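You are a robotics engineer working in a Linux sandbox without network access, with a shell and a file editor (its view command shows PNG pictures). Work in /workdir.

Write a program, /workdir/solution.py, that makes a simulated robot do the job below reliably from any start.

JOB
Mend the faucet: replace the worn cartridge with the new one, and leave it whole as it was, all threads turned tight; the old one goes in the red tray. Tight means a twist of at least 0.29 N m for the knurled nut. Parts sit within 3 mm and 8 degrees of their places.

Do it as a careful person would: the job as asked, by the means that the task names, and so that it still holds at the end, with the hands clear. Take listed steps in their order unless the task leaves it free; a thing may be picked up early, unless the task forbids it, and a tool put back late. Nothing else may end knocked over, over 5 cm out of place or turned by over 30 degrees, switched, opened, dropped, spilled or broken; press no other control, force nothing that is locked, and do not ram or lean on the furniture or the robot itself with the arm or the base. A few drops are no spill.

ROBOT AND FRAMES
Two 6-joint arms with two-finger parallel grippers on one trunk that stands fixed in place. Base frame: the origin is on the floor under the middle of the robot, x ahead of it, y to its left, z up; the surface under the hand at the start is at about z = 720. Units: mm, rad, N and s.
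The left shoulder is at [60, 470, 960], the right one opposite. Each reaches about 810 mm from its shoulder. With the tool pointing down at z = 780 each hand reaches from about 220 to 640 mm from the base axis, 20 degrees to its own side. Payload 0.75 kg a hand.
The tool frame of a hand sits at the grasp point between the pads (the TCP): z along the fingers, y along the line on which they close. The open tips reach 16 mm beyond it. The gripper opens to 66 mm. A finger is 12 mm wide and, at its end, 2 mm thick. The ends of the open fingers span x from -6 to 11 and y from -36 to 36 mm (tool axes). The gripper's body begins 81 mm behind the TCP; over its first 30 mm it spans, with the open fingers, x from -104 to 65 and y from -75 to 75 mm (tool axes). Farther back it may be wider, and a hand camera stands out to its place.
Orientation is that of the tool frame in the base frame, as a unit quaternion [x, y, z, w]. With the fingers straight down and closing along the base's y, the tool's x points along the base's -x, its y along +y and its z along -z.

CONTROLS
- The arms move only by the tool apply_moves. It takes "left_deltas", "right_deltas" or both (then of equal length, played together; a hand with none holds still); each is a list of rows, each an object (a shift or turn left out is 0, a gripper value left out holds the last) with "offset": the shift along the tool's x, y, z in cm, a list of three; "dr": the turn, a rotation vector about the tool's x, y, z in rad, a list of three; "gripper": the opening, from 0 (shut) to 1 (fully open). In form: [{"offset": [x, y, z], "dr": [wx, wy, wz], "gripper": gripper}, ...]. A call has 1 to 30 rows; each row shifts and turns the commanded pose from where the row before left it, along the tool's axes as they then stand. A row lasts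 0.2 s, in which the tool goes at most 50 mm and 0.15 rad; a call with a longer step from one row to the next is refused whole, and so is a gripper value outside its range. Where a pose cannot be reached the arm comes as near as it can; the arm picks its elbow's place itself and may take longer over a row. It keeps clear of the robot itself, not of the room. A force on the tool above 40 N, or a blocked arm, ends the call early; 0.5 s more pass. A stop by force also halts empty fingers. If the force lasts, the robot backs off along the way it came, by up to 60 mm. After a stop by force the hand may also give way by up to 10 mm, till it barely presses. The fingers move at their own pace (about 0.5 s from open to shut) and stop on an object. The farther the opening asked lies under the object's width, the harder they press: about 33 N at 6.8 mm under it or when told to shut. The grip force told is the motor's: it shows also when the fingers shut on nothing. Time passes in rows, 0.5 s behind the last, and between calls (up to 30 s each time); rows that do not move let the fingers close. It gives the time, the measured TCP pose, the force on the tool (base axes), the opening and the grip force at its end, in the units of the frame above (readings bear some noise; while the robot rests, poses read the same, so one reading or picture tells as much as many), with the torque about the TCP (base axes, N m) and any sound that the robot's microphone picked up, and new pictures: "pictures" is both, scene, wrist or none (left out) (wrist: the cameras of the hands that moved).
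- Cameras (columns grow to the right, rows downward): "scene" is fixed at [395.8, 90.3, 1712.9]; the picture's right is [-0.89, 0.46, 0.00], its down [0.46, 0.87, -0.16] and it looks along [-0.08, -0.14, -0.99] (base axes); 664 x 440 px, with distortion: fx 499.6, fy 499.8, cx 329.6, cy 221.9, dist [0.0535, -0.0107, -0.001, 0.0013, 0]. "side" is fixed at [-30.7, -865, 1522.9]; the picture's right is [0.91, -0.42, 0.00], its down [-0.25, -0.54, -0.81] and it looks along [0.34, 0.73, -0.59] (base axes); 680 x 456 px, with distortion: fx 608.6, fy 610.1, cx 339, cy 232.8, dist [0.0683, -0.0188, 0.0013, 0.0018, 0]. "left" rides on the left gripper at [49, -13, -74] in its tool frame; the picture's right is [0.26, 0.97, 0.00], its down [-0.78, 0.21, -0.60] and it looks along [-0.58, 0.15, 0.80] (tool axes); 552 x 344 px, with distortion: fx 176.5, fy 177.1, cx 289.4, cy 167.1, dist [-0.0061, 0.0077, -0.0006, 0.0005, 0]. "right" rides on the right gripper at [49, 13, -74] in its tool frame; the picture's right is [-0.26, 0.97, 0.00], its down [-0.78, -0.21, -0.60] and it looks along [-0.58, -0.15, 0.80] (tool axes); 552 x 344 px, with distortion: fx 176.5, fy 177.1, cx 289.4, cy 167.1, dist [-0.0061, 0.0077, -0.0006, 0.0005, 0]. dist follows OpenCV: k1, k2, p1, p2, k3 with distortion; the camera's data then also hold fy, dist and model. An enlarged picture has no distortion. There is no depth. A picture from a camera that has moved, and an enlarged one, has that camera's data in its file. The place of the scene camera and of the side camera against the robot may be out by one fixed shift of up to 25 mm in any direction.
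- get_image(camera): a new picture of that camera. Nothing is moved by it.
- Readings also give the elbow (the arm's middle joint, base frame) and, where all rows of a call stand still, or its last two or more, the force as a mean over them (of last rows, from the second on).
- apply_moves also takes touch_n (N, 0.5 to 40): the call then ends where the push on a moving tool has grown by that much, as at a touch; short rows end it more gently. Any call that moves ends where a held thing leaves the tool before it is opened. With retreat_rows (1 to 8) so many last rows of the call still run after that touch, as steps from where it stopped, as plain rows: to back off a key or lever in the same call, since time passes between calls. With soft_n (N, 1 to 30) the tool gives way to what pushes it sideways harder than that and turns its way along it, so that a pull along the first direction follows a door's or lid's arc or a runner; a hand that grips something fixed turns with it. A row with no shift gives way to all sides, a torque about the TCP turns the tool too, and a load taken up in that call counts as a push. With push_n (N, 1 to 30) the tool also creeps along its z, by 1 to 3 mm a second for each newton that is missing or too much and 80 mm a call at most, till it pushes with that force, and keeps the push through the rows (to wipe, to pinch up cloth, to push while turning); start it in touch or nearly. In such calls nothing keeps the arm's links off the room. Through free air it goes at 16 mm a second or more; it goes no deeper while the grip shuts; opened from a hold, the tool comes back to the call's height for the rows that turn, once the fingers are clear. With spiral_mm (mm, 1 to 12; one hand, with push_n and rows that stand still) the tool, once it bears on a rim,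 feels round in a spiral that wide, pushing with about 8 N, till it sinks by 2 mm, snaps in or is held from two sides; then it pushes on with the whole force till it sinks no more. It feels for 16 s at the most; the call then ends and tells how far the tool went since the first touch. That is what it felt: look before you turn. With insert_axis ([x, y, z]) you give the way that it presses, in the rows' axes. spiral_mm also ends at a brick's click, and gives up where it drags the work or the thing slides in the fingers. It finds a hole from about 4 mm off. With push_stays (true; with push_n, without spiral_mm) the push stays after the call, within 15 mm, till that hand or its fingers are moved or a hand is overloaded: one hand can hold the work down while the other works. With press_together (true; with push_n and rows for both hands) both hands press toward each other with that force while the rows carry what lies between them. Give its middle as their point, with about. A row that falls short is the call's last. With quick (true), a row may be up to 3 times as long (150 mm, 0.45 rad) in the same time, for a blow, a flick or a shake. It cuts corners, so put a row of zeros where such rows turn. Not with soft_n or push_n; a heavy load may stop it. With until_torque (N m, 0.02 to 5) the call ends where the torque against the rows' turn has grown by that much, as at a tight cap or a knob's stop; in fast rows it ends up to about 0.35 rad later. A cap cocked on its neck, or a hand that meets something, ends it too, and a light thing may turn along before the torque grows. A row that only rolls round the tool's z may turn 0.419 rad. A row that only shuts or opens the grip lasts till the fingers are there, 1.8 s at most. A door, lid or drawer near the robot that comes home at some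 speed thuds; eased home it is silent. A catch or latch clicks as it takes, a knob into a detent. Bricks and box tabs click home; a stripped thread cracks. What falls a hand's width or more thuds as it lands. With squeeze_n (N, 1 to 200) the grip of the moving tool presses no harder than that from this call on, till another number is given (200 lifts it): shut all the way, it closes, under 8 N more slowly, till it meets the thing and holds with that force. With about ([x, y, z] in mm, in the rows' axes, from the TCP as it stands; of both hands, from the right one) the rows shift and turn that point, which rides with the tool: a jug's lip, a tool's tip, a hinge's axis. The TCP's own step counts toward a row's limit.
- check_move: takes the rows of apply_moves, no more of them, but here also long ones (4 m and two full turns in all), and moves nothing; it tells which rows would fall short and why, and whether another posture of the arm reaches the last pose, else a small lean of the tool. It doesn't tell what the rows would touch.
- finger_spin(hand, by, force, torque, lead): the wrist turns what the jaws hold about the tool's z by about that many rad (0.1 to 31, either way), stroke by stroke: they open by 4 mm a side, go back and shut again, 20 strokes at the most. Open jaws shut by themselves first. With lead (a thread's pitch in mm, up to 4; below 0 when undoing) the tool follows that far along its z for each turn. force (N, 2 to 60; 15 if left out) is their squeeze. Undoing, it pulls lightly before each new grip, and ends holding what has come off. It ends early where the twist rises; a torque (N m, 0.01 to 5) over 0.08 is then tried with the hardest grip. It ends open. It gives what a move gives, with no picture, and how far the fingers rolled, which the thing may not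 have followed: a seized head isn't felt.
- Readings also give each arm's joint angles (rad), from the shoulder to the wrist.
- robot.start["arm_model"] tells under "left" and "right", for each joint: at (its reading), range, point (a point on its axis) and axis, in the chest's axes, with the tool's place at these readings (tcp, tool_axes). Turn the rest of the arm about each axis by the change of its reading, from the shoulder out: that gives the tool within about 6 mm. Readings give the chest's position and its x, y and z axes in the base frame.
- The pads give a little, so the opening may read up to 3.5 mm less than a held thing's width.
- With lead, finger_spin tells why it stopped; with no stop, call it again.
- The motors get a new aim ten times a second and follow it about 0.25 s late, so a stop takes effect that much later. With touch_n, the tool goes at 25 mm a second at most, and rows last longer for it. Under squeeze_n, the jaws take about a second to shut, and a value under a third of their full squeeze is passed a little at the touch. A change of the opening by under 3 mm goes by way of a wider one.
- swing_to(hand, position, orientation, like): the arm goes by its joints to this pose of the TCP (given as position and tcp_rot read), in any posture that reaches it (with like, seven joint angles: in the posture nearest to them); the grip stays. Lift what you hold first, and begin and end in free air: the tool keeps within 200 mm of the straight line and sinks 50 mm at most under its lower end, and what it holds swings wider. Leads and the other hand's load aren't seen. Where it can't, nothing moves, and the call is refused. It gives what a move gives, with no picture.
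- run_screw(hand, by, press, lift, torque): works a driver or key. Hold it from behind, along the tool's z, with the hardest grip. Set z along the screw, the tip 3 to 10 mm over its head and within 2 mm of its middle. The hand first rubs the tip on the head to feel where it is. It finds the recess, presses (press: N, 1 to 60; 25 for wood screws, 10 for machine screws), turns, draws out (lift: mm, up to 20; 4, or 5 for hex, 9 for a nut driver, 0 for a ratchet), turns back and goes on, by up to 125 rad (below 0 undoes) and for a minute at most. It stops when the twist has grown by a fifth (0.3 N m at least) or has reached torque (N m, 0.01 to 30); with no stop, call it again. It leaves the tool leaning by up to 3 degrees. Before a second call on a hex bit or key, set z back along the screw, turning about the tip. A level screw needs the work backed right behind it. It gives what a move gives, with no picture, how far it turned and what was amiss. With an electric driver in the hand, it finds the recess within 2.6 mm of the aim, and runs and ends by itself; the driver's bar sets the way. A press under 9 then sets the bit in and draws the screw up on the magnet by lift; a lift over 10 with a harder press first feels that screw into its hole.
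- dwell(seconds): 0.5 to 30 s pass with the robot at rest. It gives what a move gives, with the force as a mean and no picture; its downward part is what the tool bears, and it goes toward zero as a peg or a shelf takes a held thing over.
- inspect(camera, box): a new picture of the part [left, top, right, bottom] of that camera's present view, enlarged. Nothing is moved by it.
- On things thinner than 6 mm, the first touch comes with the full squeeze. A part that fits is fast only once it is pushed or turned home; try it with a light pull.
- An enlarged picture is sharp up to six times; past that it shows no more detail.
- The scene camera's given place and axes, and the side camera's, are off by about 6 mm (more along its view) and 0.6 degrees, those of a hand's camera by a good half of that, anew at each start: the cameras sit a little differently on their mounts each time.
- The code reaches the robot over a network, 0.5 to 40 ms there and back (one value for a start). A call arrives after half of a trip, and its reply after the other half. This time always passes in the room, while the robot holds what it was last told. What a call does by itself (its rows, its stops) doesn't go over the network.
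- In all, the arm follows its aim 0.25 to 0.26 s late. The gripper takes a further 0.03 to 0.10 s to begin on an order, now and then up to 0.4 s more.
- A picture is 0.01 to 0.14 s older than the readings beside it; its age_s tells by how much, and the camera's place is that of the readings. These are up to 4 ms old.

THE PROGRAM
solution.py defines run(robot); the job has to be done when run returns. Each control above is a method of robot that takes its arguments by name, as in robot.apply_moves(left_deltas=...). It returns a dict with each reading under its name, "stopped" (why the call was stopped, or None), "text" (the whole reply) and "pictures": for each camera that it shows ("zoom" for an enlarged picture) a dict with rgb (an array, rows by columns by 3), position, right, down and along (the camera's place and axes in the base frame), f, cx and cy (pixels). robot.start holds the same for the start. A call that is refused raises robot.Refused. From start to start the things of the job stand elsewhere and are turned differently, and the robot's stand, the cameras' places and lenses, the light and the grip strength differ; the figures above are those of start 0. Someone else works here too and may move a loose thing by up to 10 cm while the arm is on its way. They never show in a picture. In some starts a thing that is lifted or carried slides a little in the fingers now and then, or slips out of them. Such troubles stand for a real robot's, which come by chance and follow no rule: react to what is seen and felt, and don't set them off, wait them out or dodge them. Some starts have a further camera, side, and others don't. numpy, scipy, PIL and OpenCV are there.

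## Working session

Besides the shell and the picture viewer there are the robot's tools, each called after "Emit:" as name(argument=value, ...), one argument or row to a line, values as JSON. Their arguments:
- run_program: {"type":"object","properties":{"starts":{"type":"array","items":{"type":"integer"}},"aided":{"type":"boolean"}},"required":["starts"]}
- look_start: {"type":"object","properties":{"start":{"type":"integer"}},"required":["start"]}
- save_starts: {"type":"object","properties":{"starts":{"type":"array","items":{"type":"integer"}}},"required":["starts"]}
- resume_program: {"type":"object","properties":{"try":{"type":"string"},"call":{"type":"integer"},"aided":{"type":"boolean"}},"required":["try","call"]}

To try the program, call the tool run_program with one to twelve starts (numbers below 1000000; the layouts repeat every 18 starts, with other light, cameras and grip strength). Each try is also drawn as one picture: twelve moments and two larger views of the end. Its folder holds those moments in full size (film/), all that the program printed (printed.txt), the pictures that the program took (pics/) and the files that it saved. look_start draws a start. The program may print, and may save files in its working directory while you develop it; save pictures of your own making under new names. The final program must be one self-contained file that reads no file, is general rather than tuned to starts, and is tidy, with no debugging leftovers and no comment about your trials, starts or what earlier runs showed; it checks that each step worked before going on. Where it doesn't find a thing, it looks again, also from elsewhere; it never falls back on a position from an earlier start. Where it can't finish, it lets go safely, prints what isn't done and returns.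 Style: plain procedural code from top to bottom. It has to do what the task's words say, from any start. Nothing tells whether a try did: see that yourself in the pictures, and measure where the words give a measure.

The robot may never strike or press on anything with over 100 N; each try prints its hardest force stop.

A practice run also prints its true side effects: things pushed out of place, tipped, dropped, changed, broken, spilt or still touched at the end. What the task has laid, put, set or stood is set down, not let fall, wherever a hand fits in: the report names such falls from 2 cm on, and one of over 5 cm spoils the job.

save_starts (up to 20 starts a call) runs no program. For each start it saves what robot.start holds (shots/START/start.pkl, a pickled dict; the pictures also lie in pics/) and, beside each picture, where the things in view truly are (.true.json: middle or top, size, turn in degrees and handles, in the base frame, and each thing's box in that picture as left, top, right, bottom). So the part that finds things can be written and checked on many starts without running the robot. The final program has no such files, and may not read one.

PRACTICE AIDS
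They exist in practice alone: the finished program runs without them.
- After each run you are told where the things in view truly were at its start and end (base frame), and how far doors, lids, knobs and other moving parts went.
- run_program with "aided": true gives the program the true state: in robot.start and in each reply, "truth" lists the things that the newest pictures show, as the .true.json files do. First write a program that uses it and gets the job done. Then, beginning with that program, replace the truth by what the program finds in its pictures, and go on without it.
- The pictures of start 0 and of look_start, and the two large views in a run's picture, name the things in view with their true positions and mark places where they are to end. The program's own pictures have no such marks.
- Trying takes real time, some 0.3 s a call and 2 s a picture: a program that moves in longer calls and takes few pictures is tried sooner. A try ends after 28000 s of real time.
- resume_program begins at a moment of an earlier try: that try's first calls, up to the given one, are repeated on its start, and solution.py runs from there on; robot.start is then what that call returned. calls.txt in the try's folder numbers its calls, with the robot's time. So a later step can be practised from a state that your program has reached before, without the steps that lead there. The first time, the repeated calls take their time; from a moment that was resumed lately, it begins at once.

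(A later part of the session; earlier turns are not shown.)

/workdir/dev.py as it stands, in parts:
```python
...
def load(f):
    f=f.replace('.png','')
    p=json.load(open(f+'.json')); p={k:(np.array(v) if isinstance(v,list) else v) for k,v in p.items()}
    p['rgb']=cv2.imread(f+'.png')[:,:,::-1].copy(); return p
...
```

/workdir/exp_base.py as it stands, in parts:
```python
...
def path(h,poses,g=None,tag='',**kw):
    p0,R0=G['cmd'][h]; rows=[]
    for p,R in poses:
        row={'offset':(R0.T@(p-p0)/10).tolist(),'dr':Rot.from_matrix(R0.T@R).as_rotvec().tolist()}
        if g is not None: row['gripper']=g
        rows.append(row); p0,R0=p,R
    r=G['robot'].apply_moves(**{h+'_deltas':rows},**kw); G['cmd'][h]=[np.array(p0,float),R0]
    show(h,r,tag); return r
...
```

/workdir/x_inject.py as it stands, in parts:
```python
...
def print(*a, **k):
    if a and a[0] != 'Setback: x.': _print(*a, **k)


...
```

View /workdir/v/ends.png

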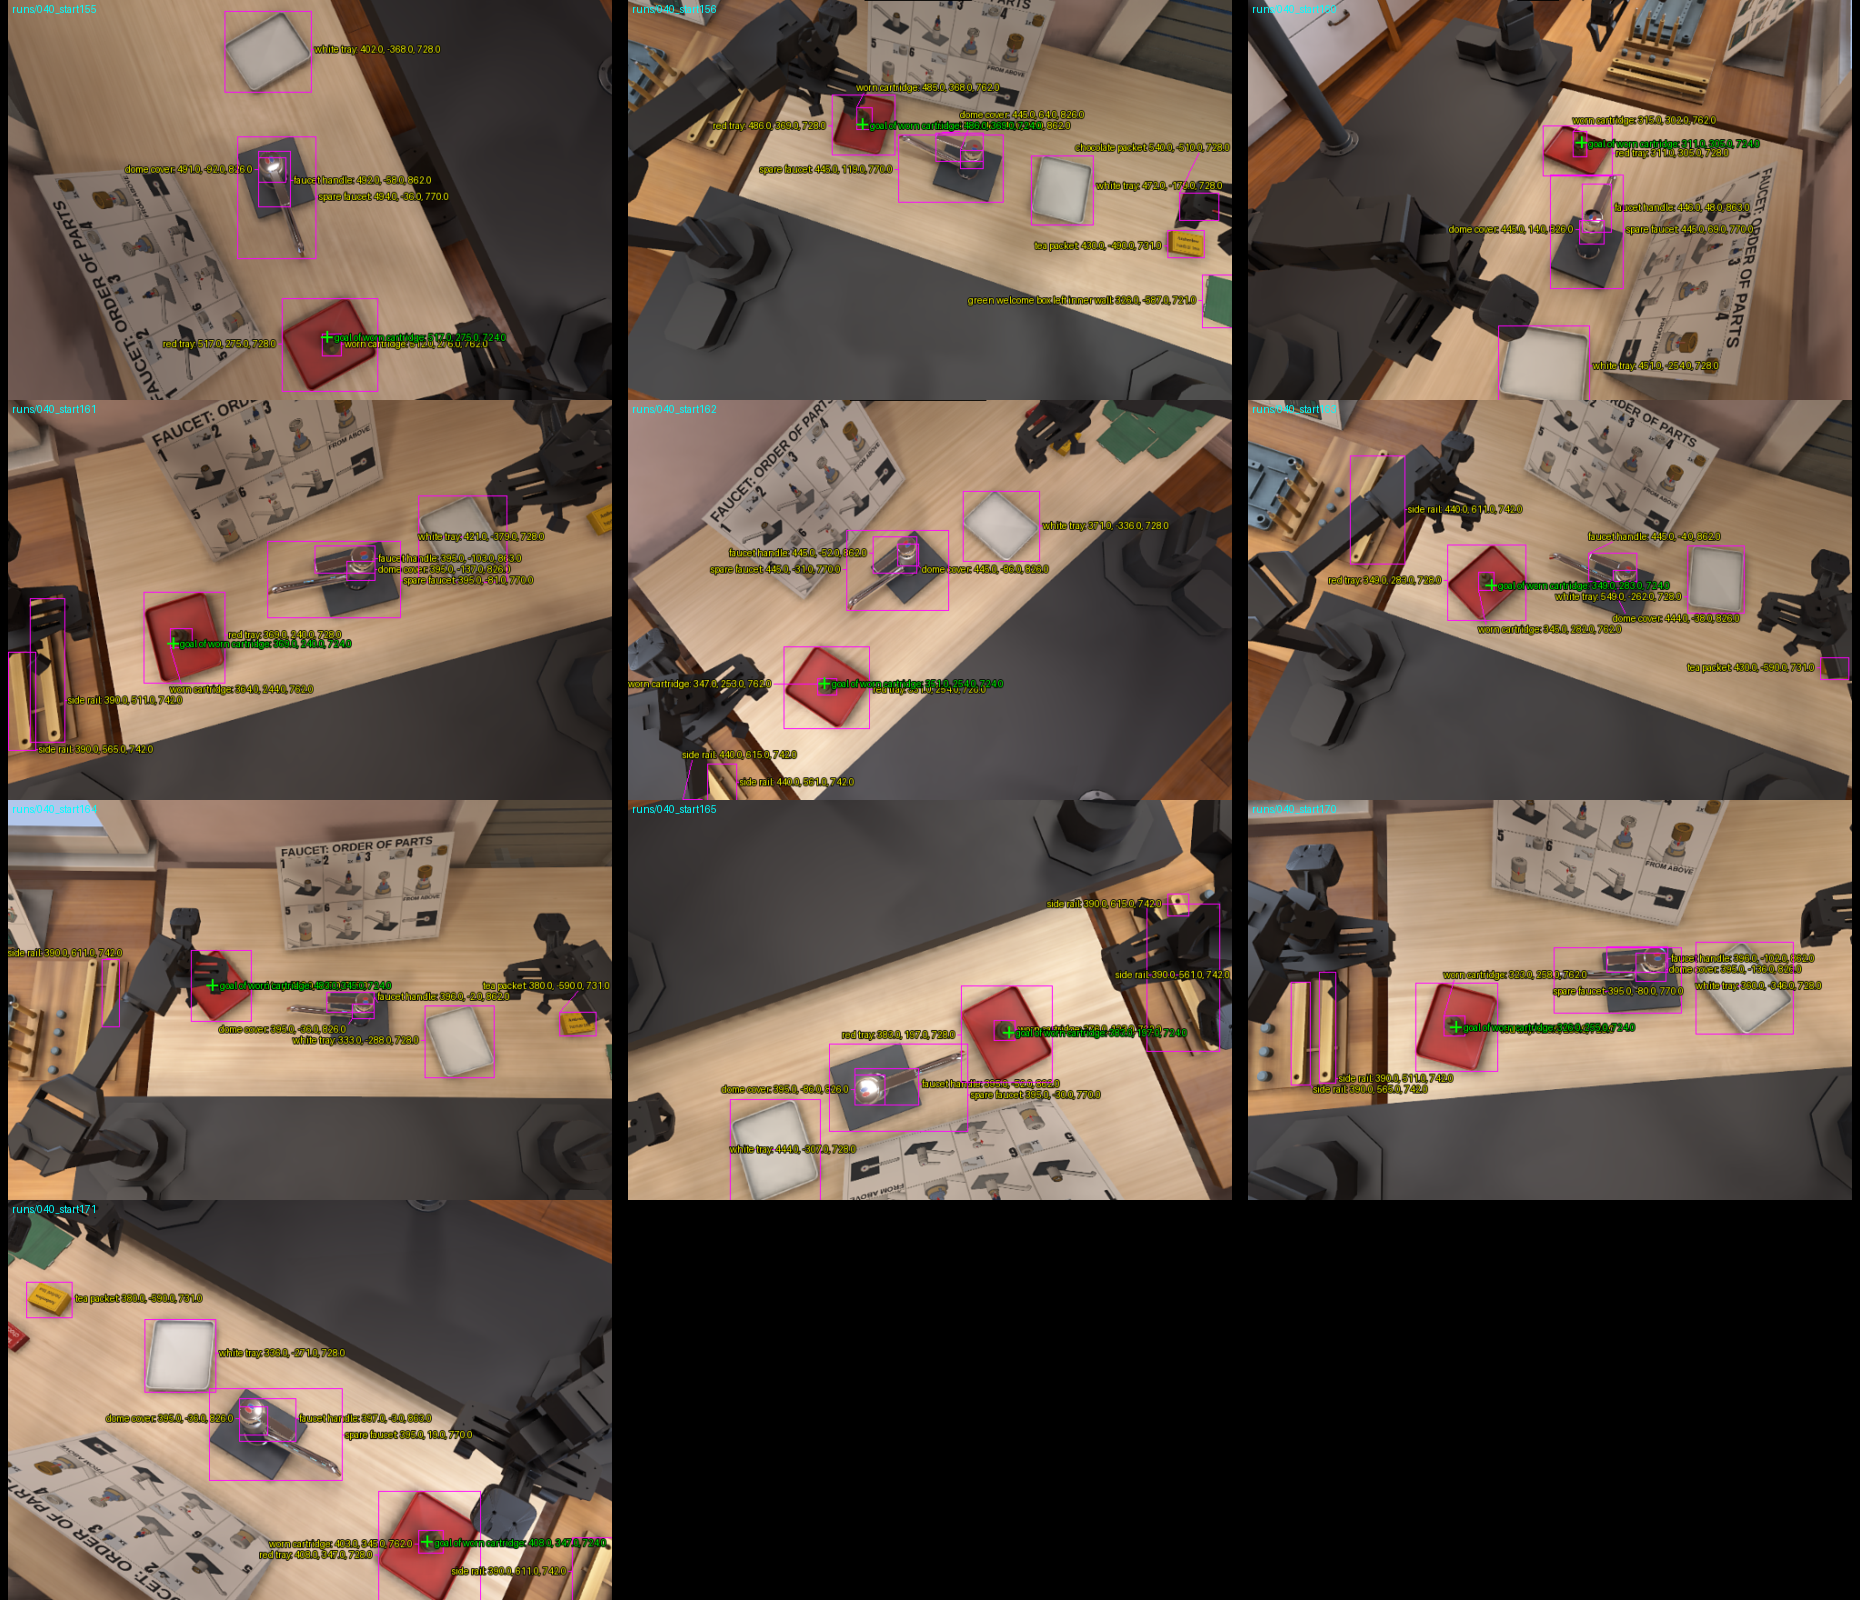

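```bash
cd /workdir && cat > hid.py <<'E'
import json,glob,os,numpy as np
from PIL import Image,ImageDraw
F={155:(491,-92),156:(445,64),160:(445,14),161:(395,-137),162:(445,-86),163:(444,-38),164:(395,-36),165:(395,-86),170:(395,-136),171:(395,-36)}
rows=[]
for s,xy in F.items():
    fs=sorted(glob.glob(f'runs/040_start{s}/pics/*_zoom.json'),key=lambda f:int(os.path.basename(f).split('_')[0]))
    js=[json.load(open(f)) for f in fs]
    at=[]
    for j in js:
        p=np.array(j['position']);a=np.array(j['along']);v=np.array([*xy,820])-p
        at.append(np.hypot(*v[:2])<95)
    last=[i for i in range(len(at)-1) if at[i] and not at[i+1]]
    rows.append([(s,fs[i][:-4]+'png') for i in last[-6:]])
    print(s,[os.path.basename(fs[i]) for i in last])
W=Image.new('RGB',(6*290,181*len(rows)))
for r,row in enumerate(rows):
    for c,(s,f) in enumerate(row):
        im=Image.open(f).convert('RGB');w,h=im.size
        im=im.crop((w*.25,h*.15,w*.75,h*.65)).resize((290,181)); ImageDraw.Draw(im).text((3,3),f'{s} {os.path.basename(f)}',fill='yellow'); W.paste(im,(290*c,181*r))
W.save('v/hid.png')
E
python3 hid.py
```

```text
155 ['059_zoom.json', '137_zoom.json', '219_zoom.json', '349_zoom.json', '424_zoom.json', '496_zoom.json', '603_zoom.json', '779_zoom.json', '846_zoom.json', '1004_zoom.json', '1091_zoom.json', '1162_zoom.json']
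156 ['023_zoom.json', '058_zoom.json', '085_zoom.json', '109_zoom.json', '153_zoom.json', '234_zoom.json', '359_zoom.json', '432_zoom.json', '510_zoom.json', '561_zoom.json', '651_zoom.json', '725_zoom.json', '860_zoom.json', '946_zoom.json', '1015_zoom.json']
160 ['058_zoom.json', '130_zoom.json', '218_zoom.json', '335_zoom.json', '407_zoom.json', '478_zoom.json', '527_zoom.json', '673_zoom.json', '702_zoom.json', '778_zoom.json', '935_zoom.json', '1029_zoom.json', '1100_zoom.json']
161 ['023_zoom.json', '059_zoom.json', '081_zoom.json', '124_zoom.json', '205_zoom.json', '327_zoom.json', '398_zoom.json', '474_zoom.json', '581_zoom.json', '656_zoom.json', '725_zoom.json', '891_zoom.json', '972_zoom.json', '1038_zoom.json']
162 ['023_zoom.json', '059_zoom.json', '081_zoom.json', '123_zoom.json', '203_zoom.json', '332_zoom.json', '403_zoom.json', '474_zoom.json', '583_zoom.json', '671_zoom.json', '701_zoom.json', '778_zoom.json', '937_zoom.json', '1024_zoom.json', '1090_zoom.json']
163 ['059_zoom.json', '080_zoom.json', '107_zoom.json', '150_zoom.json', '232_zoom.json', '349_zoom.json', '427_zoom.json', '505_zoom.json', '610_zoom.json', '691_zoom.json', '760_zoom.json', '912_zoom.json', '997_zoom.json', '1066_zoom.json']
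164 ['023_zoom.json', '059_zoom.json', '088_zoom.json', '134_zoom.json', '216_zoom.json', '334_zoom.json', '413_zoom.json', '484_zoom.json', '594_zoom.json', '676_zoom.json', '753_zoom.json', '897_zoom.json', '927_zoom.json', '1025_zoom.json', '1093_zoom.json']
165 ['023_zoom.json', '059_zoom.json', '080_zoom.json', '107_zoom.json', '150_zoom.json', '229_zoom.json', '355_zoom.json', '428_zoom.json', '504_zoom.json', '612_zoom.json', '694_zoom.json', '774_zoom.json', '937_zoom.json', '1024_zoom.json', '1095_zoom.json']
170 ['023_zoom.json', '059_zoom.json', '081_zoom.json', '126_zoom.json', '209_zoom.json', '325_zoom.json', '398_zoom.json', '476_zoom.json', '587_zoom.json', '667_zoom.json', '740_zoom.json', '891_zoom.json', '976_zoom.json', '1046_zoom.json']
171 ['023_zoom.json', '059_zoom.json', '088_zoom.json', '131_zoom.json', '215_zoom.json', '335_zoom.json', '408_zoom.json', '485_zoom.json', '590_zoom.json', '673_zoom.json', '748_zoom.json', '901_zoom.json', '986_zoom.json', '1092_zoom.json']
```

View /workdir/v/hid.png

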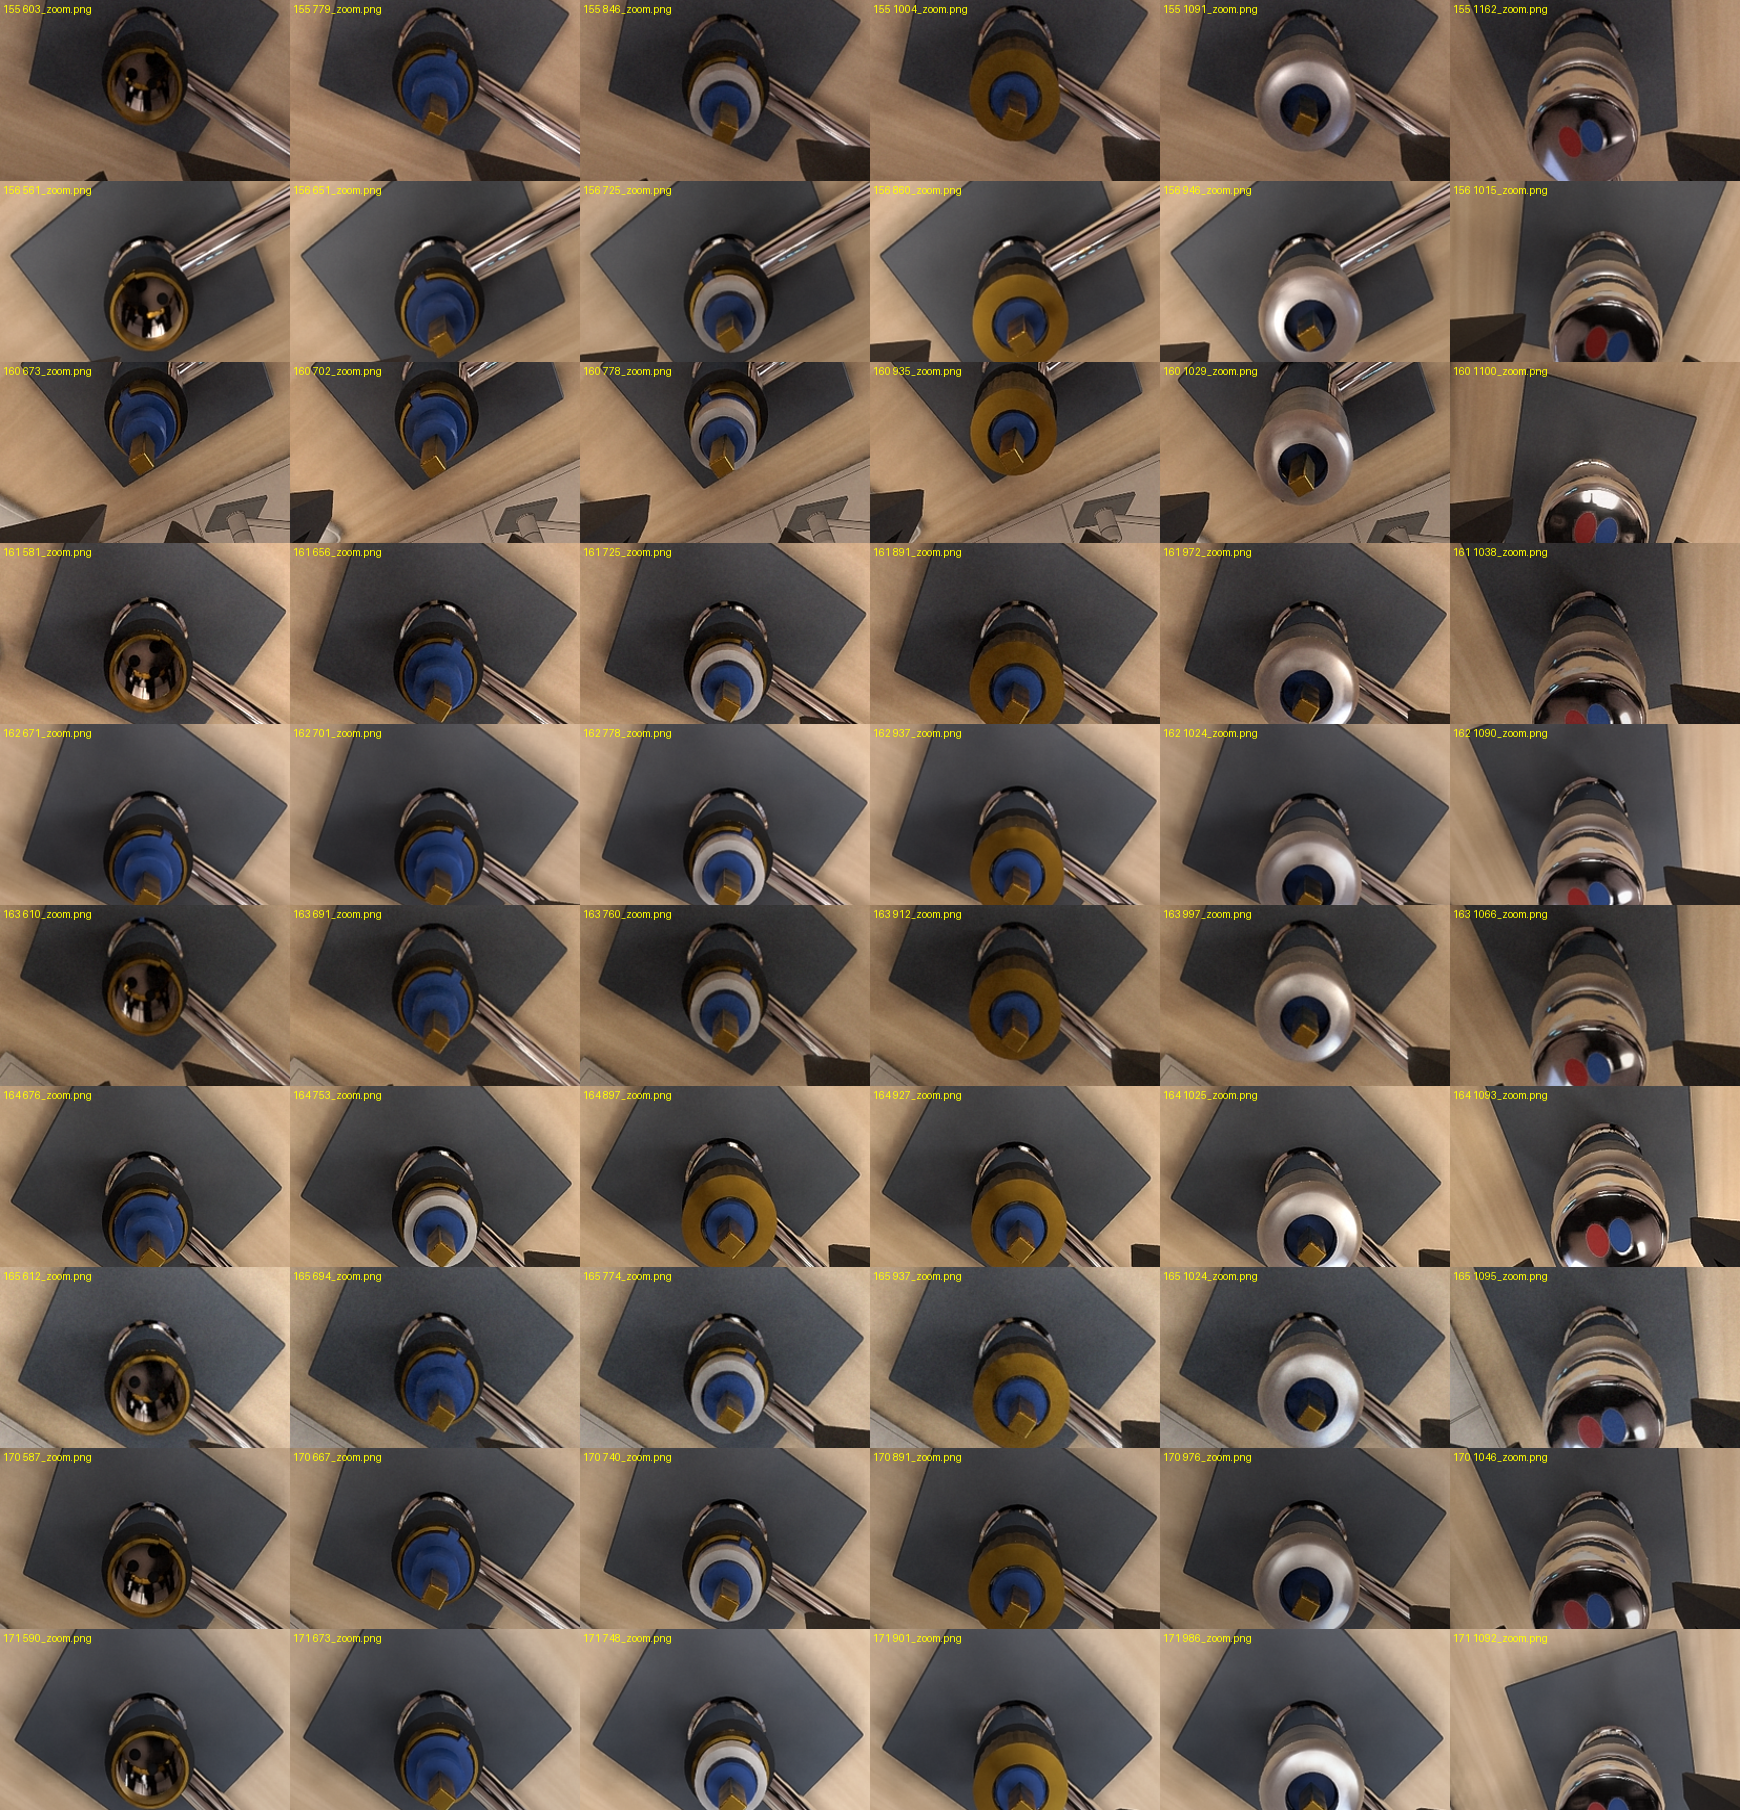

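```bash
cd /workdir && for d in runs/040_*; do cmp solution.py $d/solution.py || echo differs $d; done; echo checked; grep -n -E "open\(|truth|pickle|np\.load|imread|imwrite|\.save\(" solution.py; grep -n "^import\|^from" solution.py
```

```text
checked
5:from types import SimpleNamespace
7:import cv2
8:import numpy as np
9:from scipy import ndimage
10:from scipy.optimize import least_squares
11:from scipy.spatial import ConvexHull
12:from scipy.spatial.transform import Rotation
```

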